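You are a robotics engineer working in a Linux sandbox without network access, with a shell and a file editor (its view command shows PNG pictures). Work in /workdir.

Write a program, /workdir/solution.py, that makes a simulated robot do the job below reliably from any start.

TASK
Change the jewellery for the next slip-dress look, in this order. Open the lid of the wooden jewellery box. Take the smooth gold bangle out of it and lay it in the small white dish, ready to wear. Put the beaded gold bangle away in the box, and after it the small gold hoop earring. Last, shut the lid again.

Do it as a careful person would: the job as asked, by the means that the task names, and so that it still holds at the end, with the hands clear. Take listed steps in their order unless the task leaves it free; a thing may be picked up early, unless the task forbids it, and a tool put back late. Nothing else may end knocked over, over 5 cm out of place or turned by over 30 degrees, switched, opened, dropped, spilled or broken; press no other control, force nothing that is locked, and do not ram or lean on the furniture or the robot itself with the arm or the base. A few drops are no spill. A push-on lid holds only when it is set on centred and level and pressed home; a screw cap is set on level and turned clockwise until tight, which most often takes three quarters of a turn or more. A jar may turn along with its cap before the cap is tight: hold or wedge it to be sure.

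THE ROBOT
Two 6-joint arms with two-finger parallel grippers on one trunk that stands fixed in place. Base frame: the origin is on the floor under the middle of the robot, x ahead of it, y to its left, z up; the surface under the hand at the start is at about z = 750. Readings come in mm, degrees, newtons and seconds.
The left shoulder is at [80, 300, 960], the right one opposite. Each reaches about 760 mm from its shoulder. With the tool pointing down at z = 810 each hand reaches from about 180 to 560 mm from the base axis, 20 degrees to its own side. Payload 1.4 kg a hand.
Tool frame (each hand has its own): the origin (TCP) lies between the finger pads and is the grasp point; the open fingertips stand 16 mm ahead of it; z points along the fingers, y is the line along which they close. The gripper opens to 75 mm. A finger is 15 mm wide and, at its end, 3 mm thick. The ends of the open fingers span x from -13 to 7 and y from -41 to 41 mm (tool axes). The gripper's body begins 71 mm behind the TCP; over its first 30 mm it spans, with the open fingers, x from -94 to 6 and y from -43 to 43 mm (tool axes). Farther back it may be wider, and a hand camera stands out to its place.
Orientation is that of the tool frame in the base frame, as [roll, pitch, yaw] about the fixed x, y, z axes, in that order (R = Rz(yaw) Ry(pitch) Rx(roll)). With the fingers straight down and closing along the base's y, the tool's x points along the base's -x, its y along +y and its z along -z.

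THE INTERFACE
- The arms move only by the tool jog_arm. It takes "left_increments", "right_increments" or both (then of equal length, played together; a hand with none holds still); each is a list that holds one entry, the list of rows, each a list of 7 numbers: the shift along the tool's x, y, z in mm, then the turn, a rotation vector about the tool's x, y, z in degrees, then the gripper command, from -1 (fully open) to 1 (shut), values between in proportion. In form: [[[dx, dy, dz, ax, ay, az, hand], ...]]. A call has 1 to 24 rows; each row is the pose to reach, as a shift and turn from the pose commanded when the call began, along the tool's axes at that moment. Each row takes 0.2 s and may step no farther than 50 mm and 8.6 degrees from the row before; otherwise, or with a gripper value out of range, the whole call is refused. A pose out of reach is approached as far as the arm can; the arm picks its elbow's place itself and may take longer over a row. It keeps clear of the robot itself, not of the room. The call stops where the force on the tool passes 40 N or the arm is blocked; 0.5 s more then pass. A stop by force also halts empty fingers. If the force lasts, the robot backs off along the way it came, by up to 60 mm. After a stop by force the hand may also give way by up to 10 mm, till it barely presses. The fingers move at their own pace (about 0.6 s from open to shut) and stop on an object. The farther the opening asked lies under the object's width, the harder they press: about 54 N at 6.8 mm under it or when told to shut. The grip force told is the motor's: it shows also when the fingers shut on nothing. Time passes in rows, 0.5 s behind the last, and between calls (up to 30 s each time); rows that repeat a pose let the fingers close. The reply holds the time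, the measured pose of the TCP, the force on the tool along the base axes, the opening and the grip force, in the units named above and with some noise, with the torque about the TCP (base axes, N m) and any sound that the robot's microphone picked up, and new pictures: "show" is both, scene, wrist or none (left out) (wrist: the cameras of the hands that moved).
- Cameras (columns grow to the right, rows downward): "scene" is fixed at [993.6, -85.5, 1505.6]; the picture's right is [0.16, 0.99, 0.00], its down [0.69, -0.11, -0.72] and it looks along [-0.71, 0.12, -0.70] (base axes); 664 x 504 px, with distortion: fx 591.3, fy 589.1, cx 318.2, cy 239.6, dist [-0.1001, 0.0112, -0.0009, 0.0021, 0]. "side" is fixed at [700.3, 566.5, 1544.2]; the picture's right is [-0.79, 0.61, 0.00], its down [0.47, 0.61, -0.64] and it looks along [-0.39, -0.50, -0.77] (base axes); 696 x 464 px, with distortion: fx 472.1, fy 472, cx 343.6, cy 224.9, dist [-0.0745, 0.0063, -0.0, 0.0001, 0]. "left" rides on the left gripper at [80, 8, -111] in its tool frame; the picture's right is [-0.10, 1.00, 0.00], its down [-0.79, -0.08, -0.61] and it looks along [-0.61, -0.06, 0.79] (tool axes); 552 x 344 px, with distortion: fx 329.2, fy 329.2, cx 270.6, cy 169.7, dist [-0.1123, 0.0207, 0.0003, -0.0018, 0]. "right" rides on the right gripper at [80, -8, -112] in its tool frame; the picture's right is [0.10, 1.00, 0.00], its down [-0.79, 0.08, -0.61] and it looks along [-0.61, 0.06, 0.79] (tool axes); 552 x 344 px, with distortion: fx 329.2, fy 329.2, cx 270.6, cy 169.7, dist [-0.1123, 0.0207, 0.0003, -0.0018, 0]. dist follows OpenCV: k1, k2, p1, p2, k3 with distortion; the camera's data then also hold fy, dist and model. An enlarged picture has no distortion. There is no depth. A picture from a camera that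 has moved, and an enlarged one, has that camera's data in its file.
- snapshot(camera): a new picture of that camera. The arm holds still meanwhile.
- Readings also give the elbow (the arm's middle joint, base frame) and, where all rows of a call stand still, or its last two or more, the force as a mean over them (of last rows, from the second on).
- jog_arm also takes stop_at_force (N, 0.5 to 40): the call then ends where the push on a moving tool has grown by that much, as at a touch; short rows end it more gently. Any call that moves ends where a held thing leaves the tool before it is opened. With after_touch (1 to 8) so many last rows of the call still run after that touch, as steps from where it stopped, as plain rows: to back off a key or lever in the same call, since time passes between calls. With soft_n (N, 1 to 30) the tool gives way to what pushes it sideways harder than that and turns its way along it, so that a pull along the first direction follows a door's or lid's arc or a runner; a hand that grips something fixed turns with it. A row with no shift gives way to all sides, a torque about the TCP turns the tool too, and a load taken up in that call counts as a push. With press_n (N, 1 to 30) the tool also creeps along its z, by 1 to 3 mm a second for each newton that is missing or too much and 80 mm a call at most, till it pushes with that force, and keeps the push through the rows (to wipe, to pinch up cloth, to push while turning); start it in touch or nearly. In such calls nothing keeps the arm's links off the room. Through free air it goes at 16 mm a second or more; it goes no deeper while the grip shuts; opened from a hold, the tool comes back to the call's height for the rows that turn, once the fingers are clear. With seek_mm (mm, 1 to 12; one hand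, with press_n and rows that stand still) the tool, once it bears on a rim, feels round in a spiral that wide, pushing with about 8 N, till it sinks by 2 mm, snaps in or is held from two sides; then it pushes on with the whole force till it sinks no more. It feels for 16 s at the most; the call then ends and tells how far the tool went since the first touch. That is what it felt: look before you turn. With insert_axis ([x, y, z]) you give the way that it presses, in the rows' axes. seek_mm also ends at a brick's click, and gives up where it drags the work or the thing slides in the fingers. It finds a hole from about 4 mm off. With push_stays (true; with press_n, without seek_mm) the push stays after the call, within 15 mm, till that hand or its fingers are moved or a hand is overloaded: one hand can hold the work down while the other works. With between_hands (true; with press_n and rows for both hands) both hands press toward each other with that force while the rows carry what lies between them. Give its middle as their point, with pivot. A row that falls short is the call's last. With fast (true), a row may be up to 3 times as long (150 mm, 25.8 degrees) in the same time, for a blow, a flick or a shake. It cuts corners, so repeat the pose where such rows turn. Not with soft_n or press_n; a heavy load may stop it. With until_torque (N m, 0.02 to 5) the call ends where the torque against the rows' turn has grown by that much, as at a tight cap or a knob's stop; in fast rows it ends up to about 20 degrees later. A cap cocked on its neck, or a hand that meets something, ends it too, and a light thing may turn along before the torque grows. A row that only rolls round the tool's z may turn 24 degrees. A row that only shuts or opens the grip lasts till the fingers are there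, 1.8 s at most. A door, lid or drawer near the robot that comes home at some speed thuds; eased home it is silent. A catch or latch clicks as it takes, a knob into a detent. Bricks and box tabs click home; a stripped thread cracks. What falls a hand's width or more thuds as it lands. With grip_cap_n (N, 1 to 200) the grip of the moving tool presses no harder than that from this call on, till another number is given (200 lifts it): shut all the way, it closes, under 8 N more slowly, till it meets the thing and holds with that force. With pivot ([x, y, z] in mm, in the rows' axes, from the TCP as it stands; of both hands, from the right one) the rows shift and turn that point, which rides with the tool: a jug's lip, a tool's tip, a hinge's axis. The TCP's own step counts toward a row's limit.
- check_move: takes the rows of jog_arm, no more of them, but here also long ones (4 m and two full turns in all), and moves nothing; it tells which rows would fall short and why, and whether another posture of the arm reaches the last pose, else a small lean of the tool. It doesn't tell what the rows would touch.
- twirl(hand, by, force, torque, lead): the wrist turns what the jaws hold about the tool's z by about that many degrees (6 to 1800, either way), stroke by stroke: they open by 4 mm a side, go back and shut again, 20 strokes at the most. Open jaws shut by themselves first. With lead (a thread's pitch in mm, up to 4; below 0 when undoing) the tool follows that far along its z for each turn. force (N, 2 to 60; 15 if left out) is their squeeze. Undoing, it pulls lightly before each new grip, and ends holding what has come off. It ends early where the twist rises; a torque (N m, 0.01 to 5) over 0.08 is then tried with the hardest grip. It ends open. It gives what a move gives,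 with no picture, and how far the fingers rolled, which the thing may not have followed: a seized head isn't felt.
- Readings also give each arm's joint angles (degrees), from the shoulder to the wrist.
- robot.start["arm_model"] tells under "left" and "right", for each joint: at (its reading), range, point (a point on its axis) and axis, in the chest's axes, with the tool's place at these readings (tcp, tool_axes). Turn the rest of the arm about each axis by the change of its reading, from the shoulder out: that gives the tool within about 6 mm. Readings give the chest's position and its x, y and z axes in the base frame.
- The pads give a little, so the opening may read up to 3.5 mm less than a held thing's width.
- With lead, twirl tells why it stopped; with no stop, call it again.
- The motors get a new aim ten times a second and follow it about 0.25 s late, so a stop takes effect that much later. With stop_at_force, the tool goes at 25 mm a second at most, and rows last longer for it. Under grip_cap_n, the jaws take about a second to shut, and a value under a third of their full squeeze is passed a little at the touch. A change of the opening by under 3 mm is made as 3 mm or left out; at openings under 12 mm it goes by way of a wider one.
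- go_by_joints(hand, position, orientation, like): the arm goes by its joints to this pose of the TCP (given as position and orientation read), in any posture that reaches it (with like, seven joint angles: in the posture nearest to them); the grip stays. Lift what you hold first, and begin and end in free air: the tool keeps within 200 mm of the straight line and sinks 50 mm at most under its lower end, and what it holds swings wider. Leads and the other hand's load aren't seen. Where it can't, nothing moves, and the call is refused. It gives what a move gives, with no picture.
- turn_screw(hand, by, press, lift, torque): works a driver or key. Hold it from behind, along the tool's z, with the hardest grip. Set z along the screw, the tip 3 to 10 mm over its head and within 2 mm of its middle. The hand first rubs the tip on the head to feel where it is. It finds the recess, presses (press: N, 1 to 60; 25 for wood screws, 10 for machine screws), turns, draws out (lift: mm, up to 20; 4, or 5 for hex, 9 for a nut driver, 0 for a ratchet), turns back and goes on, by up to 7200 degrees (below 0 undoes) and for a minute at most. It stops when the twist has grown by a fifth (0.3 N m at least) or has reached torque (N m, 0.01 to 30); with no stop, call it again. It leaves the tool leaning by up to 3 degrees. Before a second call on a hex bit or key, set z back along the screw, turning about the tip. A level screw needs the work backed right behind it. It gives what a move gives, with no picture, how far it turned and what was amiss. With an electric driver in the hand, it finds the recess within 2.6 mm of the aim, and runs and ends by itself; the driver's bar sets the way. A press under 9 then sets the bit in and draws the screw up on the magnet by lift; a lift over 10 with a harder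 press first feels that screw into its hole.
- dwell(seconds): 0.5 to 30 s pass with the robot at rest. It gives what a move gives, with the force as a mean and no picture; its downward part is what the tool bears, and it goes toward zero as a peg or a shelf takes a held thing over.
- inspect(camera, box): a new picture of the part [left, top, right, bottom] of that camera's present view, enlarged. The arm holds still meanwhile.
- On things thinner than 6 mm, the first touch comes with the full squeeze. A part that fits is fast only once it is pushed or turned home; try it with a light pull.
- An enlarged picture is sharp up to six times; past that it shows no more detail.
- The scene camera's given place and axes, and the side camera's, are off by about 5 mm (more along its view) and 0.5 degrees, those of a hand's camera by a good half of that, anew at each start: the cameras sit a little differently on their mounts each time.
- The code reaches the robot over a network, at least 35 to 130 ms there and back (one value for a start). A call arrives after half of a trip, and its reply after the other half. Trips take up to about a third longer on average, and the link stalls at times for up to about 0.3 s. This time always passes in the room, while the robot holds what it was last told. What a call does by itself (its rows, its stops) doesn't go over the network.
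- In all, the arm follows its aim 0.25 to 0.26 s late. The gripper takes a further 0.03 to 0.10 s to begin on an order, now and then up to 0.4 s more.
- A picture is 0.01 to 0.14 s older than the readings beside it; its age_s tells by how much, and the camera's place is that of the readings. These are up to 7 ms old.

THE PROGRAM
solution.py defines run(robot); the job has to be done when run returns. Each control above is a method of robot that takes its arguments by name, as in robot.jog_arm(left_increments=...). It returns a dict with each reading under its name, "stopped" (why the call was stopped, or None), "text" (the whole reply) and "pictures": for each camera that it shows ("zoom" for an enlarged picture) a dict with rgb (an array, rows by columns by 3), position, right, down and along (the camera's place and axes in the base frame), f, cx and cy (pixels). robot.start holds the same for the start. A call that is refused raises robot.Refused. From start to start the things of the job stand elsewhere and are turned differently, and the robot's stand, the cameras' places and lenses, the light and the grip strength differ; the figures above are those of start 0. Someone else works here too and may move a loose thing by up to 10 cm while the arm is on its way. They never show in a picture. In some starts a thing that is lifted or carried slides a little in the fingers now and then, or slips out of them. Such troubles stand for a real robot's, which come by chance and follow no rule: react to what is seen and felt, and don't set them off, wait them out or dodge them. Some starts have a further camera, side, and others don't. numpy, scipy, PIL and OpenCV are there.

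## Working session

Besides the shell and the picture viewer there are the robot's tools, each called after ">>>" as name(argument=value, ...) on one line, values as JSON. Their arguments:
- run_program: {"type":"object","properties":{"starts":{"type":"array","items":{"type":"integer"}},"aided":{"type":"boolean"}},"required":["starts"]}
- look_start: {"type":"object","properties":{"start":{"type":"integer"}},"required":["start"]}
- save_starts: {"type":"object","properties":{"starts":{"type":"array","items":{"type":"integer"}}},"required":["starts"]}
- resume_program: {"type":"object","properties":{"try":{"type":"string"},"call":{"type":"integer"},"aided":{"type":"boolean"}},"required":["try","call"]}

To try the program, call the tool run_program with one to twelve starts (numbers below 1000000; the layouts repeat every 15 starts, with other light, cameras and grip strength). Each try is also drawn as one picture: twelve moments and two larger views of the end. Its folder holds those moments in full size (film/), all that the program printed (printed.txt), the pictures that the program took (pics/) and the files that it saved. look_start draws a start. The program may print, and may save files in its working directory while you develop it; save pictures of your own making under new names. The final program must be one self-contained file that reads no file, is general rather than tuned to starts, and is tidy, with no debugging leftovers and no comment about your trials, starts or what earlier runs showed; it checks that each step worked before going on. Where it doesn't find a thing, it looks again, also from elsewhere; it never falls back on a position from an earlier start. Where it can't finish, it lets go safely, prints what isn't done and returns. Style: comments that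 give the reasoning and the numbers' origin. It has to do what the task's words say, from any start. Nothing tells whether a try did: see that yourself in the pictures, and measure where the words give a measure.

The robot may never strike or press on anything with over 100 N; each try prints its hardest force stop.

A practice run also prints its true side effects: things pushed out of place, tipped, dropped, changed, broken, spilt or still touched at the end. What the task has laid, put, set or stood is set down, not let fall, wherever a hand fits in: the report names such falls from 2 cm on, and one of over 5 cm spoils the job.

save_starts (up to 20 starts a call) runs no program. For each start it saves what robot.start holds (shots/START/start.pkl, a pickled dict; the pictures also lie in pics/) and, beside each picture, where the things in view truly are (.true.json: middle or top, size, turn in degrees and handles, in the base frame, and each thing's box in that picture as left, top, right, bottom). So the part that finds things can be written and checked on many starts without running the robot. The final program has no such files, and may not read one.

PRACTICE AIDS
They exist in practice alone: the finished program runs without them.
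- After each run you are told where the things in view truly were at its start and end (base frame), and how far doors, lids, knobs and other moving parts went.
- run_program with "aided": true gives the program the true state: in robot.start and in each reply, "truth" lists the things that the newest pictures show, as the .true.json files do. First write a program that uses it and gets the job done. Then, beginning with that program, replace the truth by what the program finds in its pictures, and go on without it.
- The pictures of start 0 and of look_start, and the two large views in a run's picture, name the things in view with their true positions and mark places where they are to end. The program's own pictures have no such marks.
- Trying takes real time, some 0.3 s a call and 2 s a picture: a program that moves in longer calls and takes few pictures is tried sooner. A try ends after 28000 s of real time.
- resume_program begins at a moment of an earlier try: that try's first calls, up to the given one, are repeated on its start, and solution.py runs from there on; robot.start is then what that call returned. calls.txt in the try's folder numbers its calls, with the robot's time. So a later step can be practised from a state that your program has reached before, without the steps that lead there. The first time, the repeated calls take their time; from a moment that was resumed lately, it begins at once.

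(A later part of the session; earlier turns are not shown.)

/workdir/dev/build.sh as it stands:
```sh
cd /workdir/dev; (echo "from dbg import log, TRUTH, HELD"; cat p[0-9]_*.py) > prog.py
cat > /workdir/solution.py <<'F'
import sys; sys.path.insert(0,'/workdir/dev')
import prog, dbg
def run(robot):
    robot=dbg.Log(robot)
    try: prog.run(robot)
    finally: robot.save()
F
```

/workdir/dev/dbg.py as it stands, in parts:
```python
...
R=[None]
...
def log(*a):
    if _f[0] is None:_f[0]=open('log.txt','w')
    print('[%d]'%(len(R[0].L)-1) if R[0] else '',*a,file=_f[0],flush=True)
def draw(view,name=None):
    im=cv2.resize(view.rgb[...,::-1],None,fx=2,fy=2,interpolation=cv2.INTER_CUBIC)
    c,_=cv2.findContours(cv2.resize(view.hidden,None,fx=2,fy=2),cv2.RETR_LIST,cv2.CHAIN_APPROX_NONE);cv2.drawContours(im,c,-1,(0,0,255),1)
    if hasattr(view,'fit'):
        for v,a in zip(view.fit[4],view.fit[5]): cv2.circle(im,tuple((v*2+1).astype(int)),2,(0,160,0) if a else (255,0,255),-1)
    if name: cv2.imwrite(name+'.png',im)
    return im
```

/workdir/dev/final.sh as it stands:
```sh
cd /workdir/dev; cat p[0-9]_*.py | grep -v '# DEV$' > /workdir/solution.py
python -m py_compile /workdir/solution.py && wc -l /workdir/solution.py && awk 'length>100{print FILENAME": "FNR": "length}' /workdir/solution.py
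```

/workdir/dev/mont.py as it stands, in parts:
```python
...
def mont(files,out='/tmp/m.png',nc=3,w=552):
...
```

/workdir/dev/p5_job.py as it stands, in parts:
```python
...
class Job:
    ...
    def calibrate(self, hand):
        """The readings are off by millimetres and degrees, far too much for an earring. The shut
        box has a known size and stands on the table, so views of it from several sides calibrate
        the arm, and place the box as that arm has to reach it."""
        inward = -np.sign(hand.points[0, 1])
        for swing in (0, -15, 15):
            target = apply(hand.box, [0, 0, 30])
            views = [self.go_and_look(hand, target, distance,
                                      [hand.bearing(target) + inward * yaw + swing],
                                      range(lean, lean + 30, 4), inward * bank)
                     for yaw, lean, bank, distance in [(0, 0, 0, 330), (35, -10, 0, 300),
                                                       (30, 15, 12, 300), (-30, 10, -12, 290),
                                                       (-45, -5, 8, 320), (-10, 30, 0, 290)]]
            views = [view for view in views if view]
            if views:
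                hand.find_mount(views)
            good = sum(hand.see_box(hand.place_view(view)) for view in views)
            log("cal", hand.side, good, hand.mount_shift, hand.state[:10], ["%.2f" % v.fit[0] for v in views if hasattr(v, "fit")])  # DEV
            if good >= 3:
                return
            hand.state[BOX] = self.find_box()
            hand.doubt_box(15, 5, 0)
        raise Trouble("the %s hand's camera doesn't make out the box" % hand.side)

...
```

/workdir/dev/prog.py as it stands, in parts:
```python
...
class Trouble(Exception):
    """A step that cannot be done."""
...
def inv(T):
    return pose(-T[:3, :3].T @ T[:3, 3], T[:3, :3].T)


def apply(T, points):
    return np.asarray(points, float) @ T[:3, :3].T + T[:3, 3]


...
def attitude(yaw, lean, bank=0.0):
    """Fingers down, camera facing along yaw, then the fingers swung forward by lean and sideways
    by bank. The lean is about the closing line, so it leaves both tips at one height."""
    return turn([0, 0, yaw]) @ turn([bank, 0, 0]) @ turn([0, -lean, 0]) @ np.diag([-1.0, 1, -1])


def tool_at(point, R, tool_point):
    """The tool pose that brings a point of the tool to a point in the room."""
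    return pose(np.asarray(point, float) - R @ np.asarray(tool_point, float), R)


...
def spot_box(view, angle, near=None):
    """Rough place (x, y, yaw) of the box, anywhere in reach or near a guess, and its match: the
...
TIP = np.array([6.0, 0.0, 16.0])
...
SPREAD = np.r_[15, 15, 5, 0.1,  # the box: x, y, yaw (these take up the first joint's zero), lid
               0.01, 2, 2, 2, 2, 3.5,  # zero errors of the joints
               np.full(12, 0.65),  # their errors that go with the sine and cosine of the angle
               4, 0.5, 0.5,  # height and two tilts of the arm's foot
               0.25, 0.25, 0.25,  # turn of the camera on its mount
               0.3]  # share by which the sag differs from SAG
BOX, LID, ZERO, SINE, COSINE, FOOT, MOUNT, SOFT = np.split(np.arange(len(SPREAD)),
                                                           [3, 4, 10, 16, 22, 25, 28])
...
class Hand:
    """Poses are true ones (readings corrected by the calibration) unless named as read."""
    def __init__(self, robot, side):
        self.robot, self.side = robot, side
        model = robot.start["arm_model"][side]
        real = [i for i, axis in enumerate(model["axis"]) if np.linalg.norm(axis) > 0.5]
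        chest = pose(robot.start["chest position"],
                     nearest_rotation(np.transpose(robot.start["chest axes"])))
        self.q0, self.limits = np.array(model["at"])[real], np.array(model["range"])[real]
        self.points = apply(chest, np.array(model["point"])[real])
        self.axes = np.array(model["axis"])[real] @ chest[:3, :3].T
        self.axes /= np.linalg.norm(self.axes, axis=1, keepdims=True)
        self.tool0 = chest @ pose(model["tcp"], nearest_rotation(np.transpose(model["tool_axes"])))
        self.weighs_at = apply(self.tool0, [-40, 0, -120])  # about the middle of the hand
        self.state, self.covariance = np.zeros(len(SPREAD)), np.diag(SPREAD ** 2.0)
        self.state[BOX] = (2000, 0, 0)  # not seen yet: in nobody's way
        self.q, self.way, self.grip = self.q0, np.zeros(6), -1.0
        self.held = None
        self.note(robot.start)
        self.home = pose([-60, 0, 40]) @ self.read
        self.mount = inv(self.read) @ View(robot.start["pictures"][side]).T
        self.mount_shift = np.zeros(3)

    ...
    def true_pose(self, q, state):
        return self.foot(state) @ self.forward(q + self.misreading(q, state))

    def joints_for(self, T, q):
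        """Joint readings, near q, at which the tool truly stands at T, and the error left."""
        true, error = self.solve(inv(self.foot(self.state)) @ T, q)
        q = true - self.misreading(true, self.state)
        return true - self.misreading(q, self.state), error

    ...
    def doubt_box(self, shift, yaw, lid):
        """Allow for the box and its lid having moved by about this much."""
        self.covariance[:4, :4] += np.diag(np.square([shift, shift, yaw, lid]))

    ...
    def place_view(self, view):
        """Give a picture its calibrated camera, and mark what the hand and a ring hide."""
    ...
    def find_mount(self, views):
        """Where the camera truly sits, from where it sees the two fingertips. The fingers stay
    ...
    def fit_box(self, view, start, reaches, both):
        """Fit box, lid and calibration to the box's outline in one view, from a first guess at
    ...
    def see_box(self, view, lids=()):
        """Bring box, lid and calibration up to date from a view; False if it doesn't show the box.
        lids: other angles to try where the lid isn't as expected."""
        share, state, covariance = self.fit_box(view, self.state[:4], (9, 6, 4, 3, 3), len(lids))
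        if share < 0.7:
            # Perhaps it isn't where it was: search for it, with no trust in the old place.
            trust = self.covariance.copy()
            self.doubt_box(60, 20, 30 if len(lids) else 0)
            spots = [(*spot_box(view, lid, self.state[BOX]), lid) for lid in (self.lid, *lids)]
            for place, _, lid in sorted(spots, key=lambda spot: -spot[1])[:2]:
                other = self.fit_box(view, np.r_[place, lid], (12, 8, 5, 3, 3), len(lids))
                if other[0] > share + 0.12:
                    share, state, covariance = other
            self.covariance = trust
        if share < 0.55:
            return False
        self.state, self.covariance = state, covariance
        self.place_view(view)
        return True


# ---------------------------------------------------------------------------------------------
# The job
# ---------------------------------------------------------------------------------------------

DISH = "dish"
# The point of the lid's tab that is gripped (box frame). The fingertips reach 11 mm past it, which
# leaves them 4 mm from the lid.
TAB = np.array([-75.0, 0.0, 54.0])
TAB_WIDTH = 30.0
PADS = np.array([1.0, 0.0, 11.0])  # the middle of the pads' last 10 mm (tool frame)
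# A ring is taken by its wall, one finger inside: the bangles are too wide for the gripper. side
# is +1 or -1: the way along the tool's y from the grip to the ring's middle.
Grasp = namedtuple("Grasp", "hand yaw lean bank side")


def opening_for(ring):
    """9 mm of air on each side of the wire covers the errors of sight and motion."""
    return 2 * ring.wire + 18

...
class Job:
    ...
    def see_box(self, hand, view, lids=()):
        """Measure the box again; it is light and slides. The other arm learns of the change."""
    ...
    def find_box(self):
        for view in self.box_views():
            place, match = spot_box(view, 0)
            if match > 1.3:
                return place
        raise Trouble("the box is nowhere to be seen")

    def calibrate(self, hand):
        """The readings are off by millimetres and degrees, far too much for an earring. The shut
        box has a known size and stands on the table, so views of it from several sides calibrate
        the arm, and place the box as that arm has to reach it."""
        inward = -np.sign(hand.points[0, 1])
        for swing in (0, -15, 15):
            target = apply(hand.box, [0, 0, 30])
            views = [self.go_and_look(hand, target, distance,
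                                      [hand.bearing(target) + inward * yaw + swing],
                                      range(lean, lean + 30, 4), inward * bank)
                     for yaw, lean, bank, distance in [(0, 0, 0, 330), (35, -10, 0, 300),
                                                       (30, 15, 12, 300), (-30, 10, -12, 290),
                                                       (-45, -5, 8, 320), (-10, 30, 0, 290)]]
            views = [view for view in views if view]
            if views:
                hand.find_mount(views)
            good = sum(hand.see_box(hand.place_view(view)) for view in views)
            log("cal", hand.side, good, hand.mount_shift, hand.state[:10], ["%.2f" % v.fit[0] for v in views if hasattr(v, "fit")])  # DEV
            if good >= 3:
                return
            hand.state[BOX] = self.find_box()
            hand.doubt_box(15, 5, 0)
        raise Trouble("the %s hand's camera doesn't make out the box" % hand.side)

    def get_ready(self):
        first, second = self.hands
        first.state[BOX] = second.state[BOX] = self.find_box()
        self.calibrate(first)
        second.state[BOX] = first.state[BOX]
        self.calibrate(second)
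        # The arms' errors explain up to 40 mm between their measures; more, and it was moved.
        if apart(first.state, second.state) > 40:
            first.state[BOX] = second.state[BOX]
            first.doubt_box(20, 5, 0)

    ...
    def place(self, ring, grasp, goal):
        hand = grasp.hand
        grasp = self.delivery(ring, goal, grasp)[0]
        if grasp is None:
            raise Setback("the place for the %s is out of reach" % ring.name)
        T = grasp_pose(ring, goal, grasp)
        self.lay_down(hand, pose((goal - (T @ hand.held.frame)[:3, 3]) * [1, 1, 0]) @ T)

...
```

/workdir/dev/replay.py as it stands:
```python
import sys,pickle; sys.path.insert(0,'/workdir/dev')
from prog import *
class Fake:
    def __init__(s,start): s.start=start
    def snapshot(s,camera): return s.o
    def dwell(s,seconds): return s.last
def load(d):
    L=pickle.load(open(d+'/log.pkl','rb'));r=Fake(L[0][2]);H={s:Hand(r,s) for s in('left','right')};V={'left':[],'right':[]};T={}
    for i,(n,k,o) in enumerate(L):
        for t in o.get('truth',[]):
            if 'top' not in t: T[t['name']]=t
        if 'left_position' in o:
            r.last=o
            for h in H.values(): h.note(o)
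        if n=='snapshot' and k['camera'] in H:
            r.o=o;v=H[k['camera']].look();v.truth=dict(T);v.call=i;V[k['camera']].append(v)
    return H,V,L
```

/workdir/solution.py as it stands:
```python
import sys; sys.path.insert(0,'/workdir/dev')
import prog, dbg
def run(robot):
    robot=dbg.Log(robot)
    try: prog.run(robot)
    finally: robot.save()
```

```bash
cd /workdir && cat > dev/mkcal.py <<'E'
import sys,glob,os,re; sys.path.insert(0,'/workdir/dev')
from replay import *
os.makedirs('/tmp/cal',exist_ok=True)
for d in sorted(glob.glob('/workdir/runs/0[1-9][0-9]_*')):
    n=os.path.basename(d)
    if not (os.path.exists(d+'/log.pkl') and os.path.exists(d+'/log.txt')) or n<'015' or os.path.exists('/tmp/cal/%s_left.pkl'%n): continue
    ends={s:int(i) for i,s in re.findall(r'\[(\d+)\] cal (\w+)',open(d+'/log.txt').read())[::-1]}
    if len(ends)<2: continue
    H,V,L=load(d);t=[t for t in L[0][2].get('truth',[]) if t['name']=='jewellery box' and 'top' not in t]
    if not t: continue
    st={k:v for k,v in L[0][2].items() if k!='truth'}
    for s in H: pickle.dump((st,s,[v for v in V[s] if v.call<=ends[s]],t[0]['centre']),open('/tmp/cal/%s_%s.pkl'%(n,s),'wb'))
E
python dev/mkcal.py; ls /tmp/cal | wc -l; cat > /tmp/c1.py <<'E'
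import sys; sys.path.insert(0,'/workdir/dev')
from replay import *
import dbg,mont
st,s,views,c=pickle.load(open('/tmp/cal/034_start2401_right.pkl','rb'))
h=Hand(Fake(st),s);h.state[BOX]=(492.6,-68.2,-.4);h.find_mount(views);ims=[]
for v in views[:3]:
    h.place_view(v);sh,x,C=h.fit_box(v,h.state[:4],(9,6,4,3,3),0);print('direct %.2f'%sh,x if x is None else x[:10]);ims.append(dbg.draw(v))
    p,m=spot_box(v,0,h.state[BOX]);print('spot',p,m)
    sh,x,C=h.fit_box(v,np.r_[p,0],(12,8,5,3,3),0);print('from spot %.2f'%sh,x if x is None else x[:10])
    t=h.covariance.copy();h.doubt_box(60,20,0);sh,x,C=h.fit_box(v,np.r_[p,0],(12,8,5,3,3),0);print('doubted %.2f'%sh,x if x is None else x[:10]);h.covariance=t;ims.append(dbg.draw(v))
mont.mont(ims,nc=2,w=600)
E
python /tmp/c1.py
```

```text
120
direct 0.72 [513.9 -62.    0.2   0.    0.   -3.5  -0.4   2.7   3.4  -1.7]
spot [479.3 -40.3  -3.2] 1.6703405380249023
from spot 0.95 [483.8 -64.1  -1.   -0.   -0.   -0.9  -0.    1.9   2.6  -0.6]
doubted 0.92 [474.8 -63.2  -1.   -0.   -0.   -1.1   0.3   2.5   2.1  -0.6]
direct 0.00 None
spot [480.3 -45.8  -1.2] 1.6384844779968262
from spot 0.91 [471.  -62.2  -2.5  -0.   -0.   -0.9   0.1   2.9   1.2   0.2]
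doubted 0.94 [466.5 -60.9  -2.3  -0.   -0.   -1.2   0.5   3.    1.    0.3]
direct 0.91 [477.8 -62.2  -3.9  -0.   -0.   -0.8  -0.1   2.    1.3   2.1]
spot [481.4 -54.1  -0.4] 1.6672937870025635
from spot 0.91 [477.8 -62.2  -3.9  -0.   -0.   -0.8  -0.1   2.    1.3   2.1]
doubted 0.92 [474.7 -61.4  -3.7  -0.   -0.   -1.    0.2   2.2   1.2   2. ]
```

View /tmp/m.png

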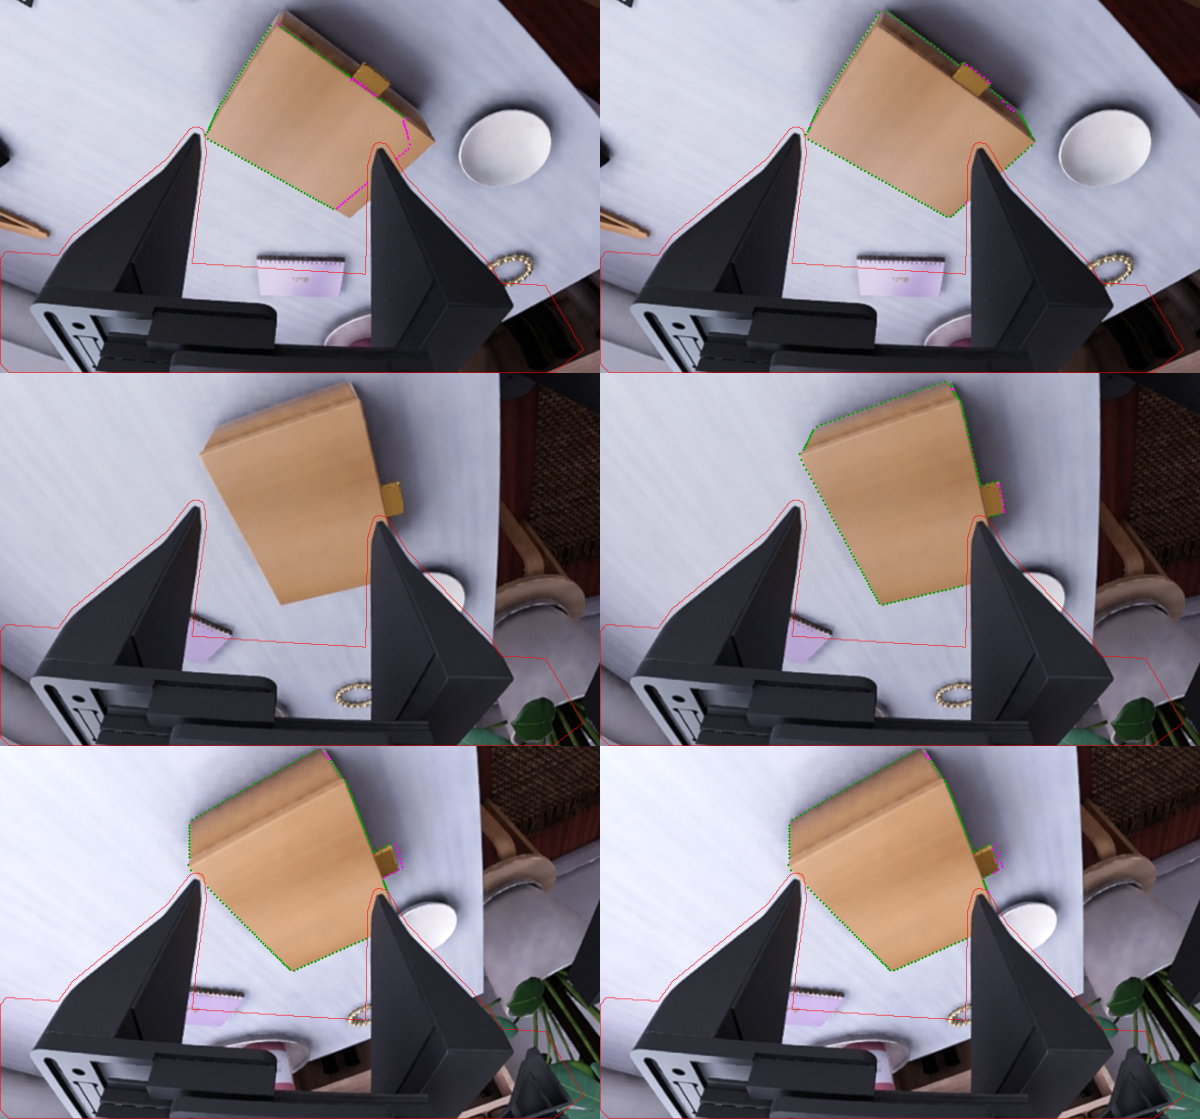

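```bash
cd /workdir && cp dev/prog.py /tmp/prog_old.py && python - <<'E'
def sub(p,*pairs):
    s=open(p).read()
    for a,b in pairs:
        assert s.count(a)==1,(p,a)
        s=s.replace(a,b)
    open(p,'w').write(s)
sub('dev/p4_hand.py',
('''        if share < 0.7:
            # Perhaps it isn't where it was: search for it, with no trust in the old place.
''','''        if share < 0.85:
            # Half of a misplaced outline still finds edges, and more where one runs beside it.
            # So search for the box, with no trust in the old place.
'''),
('''        self.state, self.covariance = state, covariance
        self.place_view(view)
        return True
''','''        self.state, self.covariance = state, covariance
        self.place_view(view)
        return True

    def calibrate(self, views, box):
        """Calibrate afresh on views of the shut box, which stands about at (x, y, yaw). Gives the
        mean share of the outlines that agrees with the result. One false fit would mislead all
        later ones, so while that share is poor, each view has a turn at being the first."""
        self.find_mount(views)
        results = []
        for first in range(len(views)):
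            self.state, self.covariance = np.zeros(len(SPREAD)), np.diag(SPREAD ** 2.0)
            self.state[BOX] = box
            for view in views[first:] + views[:first]:
                self.see_box(self.place_view(view))
            share = np.mean([self.fit_box(view, self.state[:4], (3, 3), False)[0] for view in views])
            results.append((share, self.state, self.covariance))
            if share > 0.88:
                break
        share, self.state, self.covariance = max(results, key=lambda result: result[0])
        self.tries = len(results)  # DEV
        return share
'''))
s=open('dev/p5_job.py').read()
a=s.index('            views = [view for view in views if view]\n');b=s.index('        raise Trouble("the %s hand\'s camera')
s=s[:a]+'''            views = [view for view in views if view]
            share = hand.calibrate(views, hand.state[BOX]) if len(views) > 2 else 0
            log("cal", hand.side, "%.2f" % share, hand.tries, hand.mount_shift, hand.state[:10], ["%.2f" % v.fit[0] for v in views if hasattr(v, "fit")])  # DEV
            if share > enough:
                return
            hand.forget(self.find_box())
'''+s[b:]
s=s.replace('''        for swing in (0, -15, 15):
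''','''        # The views disagree if the box is moved between them; glare alone costs up to a fifth.
        for swing, enough in ((0, 0.85), (-15, 0.8), (15, 0.75)):
''')
s=s.replace("hand.calibrate(views, hand.state[BOX])","hand.calibrate(views)")
s=s.replace('''        first.state[BOX] = second.state[BOX] = self.find_box()
''','''        first.state[BOX] = second.state[BOX] = self.find_box()
''')
open('dev/p5_job.py','w').write(s)
sub('dev/p4_hand.py',
('''    def calibrate(self, views, box):
        """Calibrate afresh on views of the shut box, which stands about at (x, y, yaw). Gives the
        mean share of the outlines that agrees with the result. One false fit would mislead all
        later ones, so while that share is poor, each view has a turn at being the first."""
        self.find_mount(views)
        results = []
        for first in range(len(views)):
            self.state, self.covariance = np.zeros(len(SPREAD)), np.diag(SPREAD ** 2.0)
            self.state[BOX] = box
''','''    def forget(self, box):
        """Drop the calibration, and take the box to stand about at (x, y, yaw)."""
        self.state, self.covariance = np.zeros(len(SPREAD)), np.diag(SPREAD ** 2.0)
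        self.state[BOX] = box

    def calibrate(self, views):
        """Calibrate afresh on views of the shut box. Gives the mean share of their outlines that
        agrees with the result. One false fit would mislead all later ones, so while that share is
        poor, each view has a turn at being the first."""
        self.find_mount(views)
        box, results = self.state[BOX], []
        for first in range(len(views)):
            self.forget(box)
'''),
('''            share = np.mean([self.fit_box(view, self.state[:4], (3, 3), False)[0] for view in views])
''','''            share = np.mean([self.fit_box(view, self.state[:4], (3, 3), 0)[0] for view in views])
'''),
('''        self.state, self.covariance = np.zeros(len(SPREAD)), np.diag(SPREAD ** 2.0)
        self.state[BOX] = (2000, 0, 0)  # not seen yet: in nobody's way
''','''        self.forget((2000, 0, 0))  # the box isn't seen yet: it is in nobody's way
'''))
E
sh dev/build.sh; cat > dev/t_cal.py <<'E'
import sys,glob,os,time; sys.path.insert(0,'/workdir/dev')
from replay import *
import prog; prog.log=lambda *a:None
np.set_printoptions(precision=1,suppress=True,linewidth=250,legacy='1.25')
part=int(sys.argv[1]);rng=np.random.default_rng(part+int(sys.argv[2]))
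for f in sorted(glob.glob('/tmp/cal/*.pkl'))[::-1][part::2]:
    st,s,views,c=pickle.load(open(f,'rb'));views=views[:6];R=[];t0=time.time()
    for d in (np.zeros(3),rng.normal(0,[14,14,2])):
        h=Hand(Fake(st),s);h.state[BOX]=np.r_[c[:2],0]+d;sh=h.calibrate(views)
        if not R: qs=[h.joints_for(tool_at(apply(h.box,p),attitude(0,20),TIP),h.q0)[0] for p in([0,0,6],[0,(s=='left')*560-280,0])]
        R.append((sh,h.tries,np.array([(inv(h.box)@h.true_pose(q,h.state))[:3,3] for q in qs]),h.state[:2]-c[:2]))
    e=R[1][2]-R[0][2]
    print(os.path.basename(f)[:-4],'%.2f %d %.2f %d'%(R[0][:2]+R[1][:2]),'%.1f %.1f'%(np.linalg.norm(e[0]),abs(e[1,2])),R[0][3],d,'%.0fs'%(time.time()-t0),flush=True)
E
cd dev; export OMP_NUM_THREADS=1 OPENBLAS_NUM_THREADS=1; (timeout 570 python t_cal.py 0 0 > /tmp/c0.txt 2>&1 & timeout 570 python t_cal.py 1 0 > /tmp/c1.txt 2>&1; wait); cat /tmp/c[01].txt | wc -l; cat /tmp/c[01].txt | awk '$2<0.9||$4<0.9||$3>1||$5>1||$6>1.5||$7>2.5' | head -30; grep 2401 /tmp/c[01].txt
```

```text
120
030_start44_right 0.89 1 0.89 1 0.1 0.1 [-12.6  -3. ] [19.1 -9.3  0.7] 6s
030_start42_right 0.94 1 0.94 1 0.6 2.9 [-0.   2.2] [-12.9  -6.4   0.4] 5s
016_start4_right 0.91 1 0.89 1 0.5 1.6 [-2.1  3.3] [ 4.5 -5.  -3.8] 6s
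015_start3_right 0.94 1 0.95 1 2.0 3.1 [ 0.4 -0.7] [ 0.7 12.8  0.7] 5s
019_start2033_left 0.93 1 0.93 1 1.5 3.2 [17.3  0.5] [-5.7  3.9 -0.4] 6s
/tmp/c0.txt:034_start2401_right 0.92 1 0.92 1 0.1 0.1 [-15.3  -2.4] [ 1.8 -1.8  1.3] 5s
/tmp/c1.txt:034_start2401_left 0.97 1 0.97 1 0.0 0.0 [12.6 -8.1] [ 4.8 11.5  0.7] 6s
```

```bash
cd /workdir && python - <<'E'
s=open('dev/p5_job.py').read()
s=s.replace('''            target = apply(hand.box, [0, 0, 30])
            views = [self.go''','''            place, target = hand.state[BOX], apply(hand.box, [0, 0, 30])
            views = [self.go''')
s=s.replace('''            hand.forget(self.find_box())
''','''            hand.forget(place)
            hand.state[BOX] = self.find_box()
''')
open('dev/p5_job.py','w').write(s)
E
sh dev/build.sh; sed -n '/    def calibrate(self, hand)/,/def get_ready/p' dev/p5_job.py | cut -c1-110
```

```text
    def calibrate(self, hand):
        """The readings are off by millimetres and degrees, far too much for an earring. The shut
        box has a known size and stands on the table, so views of it from several sides calibrate
        the arm, and place the box as that arm has to reach it."""
        inward = -np.sign(hand.points[0, 1])
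        # The views disagree if the box is moved between them; glare alone costs up to a fifth.
        for swing, enough in ((0, 0.85), (-15, 0.8), (15, 0.75)):
            place, target = hand.state[BOX], apply(hand.box, [0, 0, 30])
            views = [self.go_and_look(hand, target, distance,
                                      [hand.bearing(target) + inward * yaw + swing],
                                      range(lean, lean + 30, 4), inward * bank)
                     for yaw, lean, bank, distance in [(0, 0, 0, 330), (35, -10, 0, 300),
                                                       (30, 15, 12, 300), (-30, 10, -12, 290),
                                                       (-45, -5, 8, 320), (-10, 30, 0, 290)]]
            views = [view for view in views if view]
            share = hand.calibrate(views) if len(views) > 2 else 0
            log("cal", hand.side, "%.2f" % share, hand.tries, hand.mount_shift, hand.state[:10], ["%.2f" % v.f
            if share > enough:
                return
            hand.forget(place)
            hand.state[BOX] = self.find_box()
        raise Trouble("the %s hand's camera doesn't make out the box" % hand.side)

    def get_ready(self):
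```

>>> run_program(starts=[2401,10808,98,113], aided=true)

```text
start 2401: the program ran to its end; ended at 285 s after 174 calls; force stops 0; side effects: none; picture: runs/035_start2401/film.png
truly, at the start (base frame, mm): jewellery box lid middle [479.0, -60.0, 804.0], turned to -0.0 degrees (shut 0.0, open 105.0); trinket dish top [393.0, 125.0, 754.0], turned 92.0 degrees; beaded bangle middle [519.0, 329.0, 755.0], turned -58.0 degrees; hoop earring middle [446.0, -227.0, 752.0], turned 173.0 degrees; notebook cover middle [440.0, -423.0, 757.0], turned to 0.0 degrees (shut 178.0, open 0.0); trinket dish middle [393.0, 125.0, 759.0], turned 92.0 degrees; green pen middle [463.0, -514.0, 763.0], turned -1.0 degrees; ribbon marker middle [305.0, -496.0, 733.0]; jewellery box middle [480.0, -60.0, 775.0], turned 0.0 degrees; open notebook middle [440.0, -575.0, 755.0], turned 0.0 degrees; scented candle middle [718.0, 297.0, 806.0], turned -40.0 degrees; soft leather tie belt middle [757.0, -362.0, 768.0], its own corners [[744.0, -378.0, 779.0], [769.0, -347.0, 776.0], [762.0, -343.0, 754.0], [737.0, -373.0, 754.0]], 8% lying open; scented candle middle [762.0, 392.0, 806.0], turned 0.0 degrees; round tray middle [775.0, 338.0, 757.0], turned 0.0 degrees; spiral notepad middle [713.0, 84.0, 754.0], turned -55.0 degrees; scented candle middle [815.0, 318.0, 800.0], turned -75.0 degrees
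truly, at the end (base frame, mm): jewellery box lid middle [478.0, -59.0, 804.0], turned to -0.0 degrees (shut 0.0, open 105.0); plain bangle middle [393.0, 127.0, 759.0], turned -48.0 degrees; trinket dish top [394.0, 126.0, 754.0], turned 92.0 degrees; beaded bangle middle [473.0, -37.0, 761.0], turned -75.0 degrees; jewellery box top [479.0, -59.0, 756.0], turned 1.0 degrees; hoop earring middle [478.0, -97.0, 758.0], turned -111.0 degrees; notebook cover middle [440.0, -423.0, 757.0], turned to 0.0 degrees (shut 178.0, open 0.0); trinket dish middle [394.0, 126.0, 759.0], turned 92.0 degrees; ribbon marker middle [305.0, -496.0, 733.0]; green pen middle [463.0, -514.0, 763.0], turned -1.0 degrees; jewellery box middle [479.0, -59.0, 775.0], turned 1.0 degrees; open notebook middle [440.0, -575.0, 755.0], turned 0.0 degrees; scented candle middle [718.0, 297.0, 806.0], turned -40.0 degrees; soft leather tie belt middle [757.0, -362.0, 768.0], its own corners [[744.0, -378.0, 779.0], [769.0, -347.0, 776.0], [762.0, -343.0, 754.0], [737.0, -373.0, 754.0]], 8% lying open
truly, parts that move: jewellery box lid turns from 0 (shut) to 105 (open) degrees: -0 at the start, -0 to 105 on the way, -0 at the end; notebook cover turns from 178 (shut) to 0 (open) degrees: 0 at the start, 0 to 0 on the way, 0 at the end

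start 10808: the program ran to its end; ended at 291 s after 172 calls; force stops 0; side effects: none; picture: runs/035_start10808/film.png
truly, at the start (base frame, mm): jewellery box lid middle [479.0, -10.0, 804.0], turned to -0.0 degrees (shut 0.0, open 105.0); trinket dish top [407.0, 155.0, 754.0], turned -149.0 degrees; beaded bangle middle [565.0, 342.0, 755.0], turned -55.0 degrees; hoop earring middle [589.0, -186.0, 752.0], turned 22.0 degrees; notebook cover middle [440.0, -373.0, 757.0], turned to 0.0 degrees (shut 178.0, open 0.0); trinket dish middle [407.0, 155.0, 759.0], turned -149.0 degrees; green pen middle [463.0, -464.0, 763.0], turned -1.0 degrees; ribbon marker middle [305.0, -446.0, 733.0]; open notebook middle [440.0, -525.0, 755.0], turned 0.0 degrees; jewellery box middle [480.0, -10.0, 775.0], turned 0.0 degrees; scented candle middle [718.0, 347.0, 806.0], turned -40.0 degrees; soft leather tie belt middle [757.0, -312.0, 768.0], its own corners [[744.0, -328.0, 779.0], [769.0, -297.0, 776.0], [762.0, -293.0, 754.0], [737.0, -323.0, 754.0]], 8% lying open; spiral notepad middle [713.0, 134.0, 754.0], turned -55.0 degrees; scented candle middle [762.0, 442.0, 806.0], turned 0.0 degrees; round tray middle [775.0, 388.0, 757.0], turned 0.0 degrees; scented candle middle [815.0, 368.0, 800.0], turned -75.0 degrees
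truly, at the end (base frame, mm): jewellery box lid middle [480.0, -9.0, 804.0], turned to -0.0 degrees (shut 0.0, open 105.0); plain bangle middle [407.0, 156.0, 758.0], turned 0.0 degrees; trinket dish top [407.0, 155.0, 754.0], turned -150.0 degrees; beaded bangle middle [475.0, 12.0, 761.0], turned -71.0 degrees; jewellery box top [481.0, -9.0, 756.0], turned 0.0 degrees; hoop earring middle [467.0, -55.0, 758.0], turned 0.0 degrees; notebook cover middle [440.0, -373.0, 757.0], turned to 0.0 degrees (shut 178.0, open 0.0); ribbon marker middle [305.0, -446.0, 733.0]; trinket dish middle [407.0, 155.0, 759.0], turned -150.0 degrees; green pen middle [463.0, -464.0, 763.0], turned -1.0 degrees; open notebook middle [440.0, -525.0, 755.0], turned 0.0 degrees; jewellery box middle [481.0, -9.0, 775.0], turned 0.0 degrees; scented candle middle [718.0, 347.0, 806.0], turned -40.0 degrees; soft leather tie belt middle [757.0, -312.0, 768.0], its own corners [[744.0, -328.0, 779.0], [769.0, -297.0, 776.0], [762.0, -293.0, 754.0], [737.0, -323.0, 754.0]], 8% lying open
truly, parts that move: jewellery box lid turns from 0 (shut) to 105 (open) degrees: -0 at the start, -0 to 105 on the way, -0 at the end; notebook cover turns from 178 (shut) to 0 (open) degrees: 0 at the start, 0 to 0 on the way, 0 at the end

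start 98: the program ran to its end; ended at 282 s after 170 calls; force stops 0; side effects: none; picture: runs/035_start98/film.png
truly, at the start (base frame, mm): jewellery box lid middle [479.0, -10.0, 804.0], turned to -0.0 degrees (shut 0.0, open 105.0); trinket dish top [407.0, 155.0, 754.0], turned -149.0 degrees; beaded bangle middle [565.0, 342.0, 755.0], turned -55.0 degrees; hoop earring middle [589.0, -186.0, 752.0], turned 22.0 degrees; notebook cover middle [440.0, -373.0, 757.0], turned to 0.0 degrees (shut 178.0, open 0.0); trinket dish middle [407.0, 155.0, 759.0], turned -149.0 degrees; green pen middle [463.0, -464.0, 763.0], turned -1.0 degrees; ribbon marker middle [305.0, -446.0, 733.0]; open notebook middle [440.0, -525.0, 755.0], turned 0.0 degrees; jewellery box middle [480.0, -10.0, 775.0], turned 0.0 degrees; scented candle middle [718.0, 347.0, 806.0], turned -40.0 degrees; soft leather tie belt middle [757.0, -312.0, 768.0], its own corners [[744.0, -328.0, 779.0], [769.0, -297.0, 776.0], [762.0, -293.0, 754.0], [737.0, -323.0, 754.0]], 8% lying open; spiral notepad middle [713.0, 134.0, 754.0], turned -55.0 degrees; scented candle middle [762.0, 442.0, 806.0], turned 0.0 degrees; round tray middle [775.0, 388.0, 757.0], turned 0.0 degrees; scented candle middle [815.0, 368.0, 800.0], turned -75.0 degrees
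truly, at the end (base frame, mm): jewellery box lid middle [482.0, -8.0, 804.0], turned to -0.0 degrees (shut 0.0, open 105.0); plain bangle middle [402.0, 155.0, 759.0], turned -1.0 degrees; trinket dish top [407.0, 154.0, 754.0], turned -149.0 degrees; beaded bangle middle [473.0, 14.0, 761.0], turned -70.0 degrees; jewellery box top [483.0, -8.0, 756.0], turned 1.0 degrees; hoop earring middle [473.0, -53.0, 758.0], turned -4.0 degrees; notebook cover middle [440.0, -373.0, 757.0], turned to 0.0 degrees (shut 178.0, open 0.0); ribbon marker middle [305.0, -446.0, 733.0]; trinket dish middle [407.0, 154.0, 759.0], turned -149.0 degrees; green pen middle [463.0, -464.0, 763.0], turned -1.0 degrees; open notebook middle [440.0, -525.0, 755.0], turned 0.0 degrees; jewellery box middle [483.0, -8.0, 775.0], turned 1.0 degrees; scented candle middle [718.0, 347.0, 806.0], turned -40.0 degrees; soft leather tie belt middle [757.0, -312.0, 768.0], its own corners [[744.0, -328.0, 779.0], [769.0, -297.0, 776.0], [762.0, -293.0, 754.0], [737.0, -323.0, 754.0]], 8% lying open
truly, parts that move: jewellery box lid turns from 0 (shut) to 105 (open) degrees: -0 at the start, -0 to 105 on the way, -0 at the end; notebook cover turns from 178 (shut) to 0 (open) degrees: 0 at the start, 0 to 0 on the way, 0 at the end

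start 113: the program ran to its end; ended at 280 s after 172 calls; force stops 0; side effects: none; picture: runs/035_start113/film.png
truly, at the start (base frame, mm): jewellery box lid middle [479.0, -10.0, 804.0], turned to -0.0 degrees (shut 0.0, open 105.0); trinket dish top [407.0, 155.0, 754.0], turned -149.0 degrees; beaded bangle middle [565.0, 342.0, 755.0], turned -55.0 degrees; hoop earring middle [589.0, -186.0, 752.0], turned 22.0 degrees; notebook cover middle [440.0, -373.0, 757.0], turned to 0.0 degrees (shut 178.0, open 0.0); trinket dish middle [407.0, 155.0, 759.0], turned -149.0 degrees; green pen middle [463.0, -464.0, 763.0], turned -1.0 degrees; ribbon marker middle [305.0, -446.0, 733.0]; open notebook middle [440.0, -525.0, 755.0], turned 0.0 degrees; jewellery box middle [480.0, -10.0, 775.0], turned 0.0 degrees; scented candle middle [718.0, 347.0, 806.0], turned -40.0 degrees; soft leather tie belt middle [757.0, -312.0, 768.0], its own corners [[744.0, -328.0, 779.0], [769.0, -297.0, 776.0], [762.0, -293.0, 754.0], [737.0, -323.0, 754.0]], 8% lying open; spiral notepad middle [713.0, 134.0, 754.0], turned -55.0 degrees; scented candle middle [762.0, 442.0, 806.0], turned 0.0 degrees; round tray middle [775.0, 388.0, 757.0], turned 0.0 degrees; scented candle middle [815.0, 368.0, 800.0], turned -75.0 degrees
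truly, at the end (base frame, mm): jewellery box lid middle [480.0, -8.0, 804.0], turned to -0.0 degrees (shut 0.0, open 105.0); plain bangle middle [402.0, 156.0, 759.0], turned -2.0 degrees; trinket dish top [407.0, 155.0, 754.0], turned -149.0 degrees; beaded bangle middle [474.0, 14.0, 761.0], turned -71.0 degrees; jewellery box top [481.0, -8.0, 756.0], turned 1.0 degrees; hoop earring middle [470.0, -51.0, 758.0], turned 1.0 degrees; notebook cover middle [440.0, -373.0, 757.0], turned to 0.0 degrees (shut 178.0, open 0.0); ribbon marker middle [305.0, -446.0, 733.0]; trinket dish middle [407.0, 155.0, 759.0], turned -149.0 degrees; green pen middle [463.0, -464.0, 763.0], turned -1.0 degrees; open notebook middle [440.0, -525.0, 755.0], turned 0.0 degrees; jewellery box middle [481.0, -8.0, 775.0], turned 1.0 degrees; scented candle middle [718.0, 347.0, 806.0], turned -40.0 degrees; soft leather tie belt middle [757.0, -312.0, 768.0], its own corners [[744.0, -328.0, 779.0], [769.0, -297.0, 776.0], [762.0, -293.0, 754.0], [737.0, -323.0, 754.0]], 8% lying open
truly, parts that move: jewellery box lid turns from 0 (shut) to 105 (open) degrees: -0 at the start, -0 to 105 on the way, -0 at the end; notebook cover turns from 178 (shut) to 0 (open) degrees: 0 at the start, 0 to 0 on the way, 0 at the end
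```

```bash
cd /workdir && sh dev/final.sh && cp solution.py dev/old/solution_v3.py && wc solution.py && grep -n "self.tries\|DEV\|open(" solution.py | head
```

```text
1574 /workdir/solution.py
 1574 10138 78103 solution.py
```

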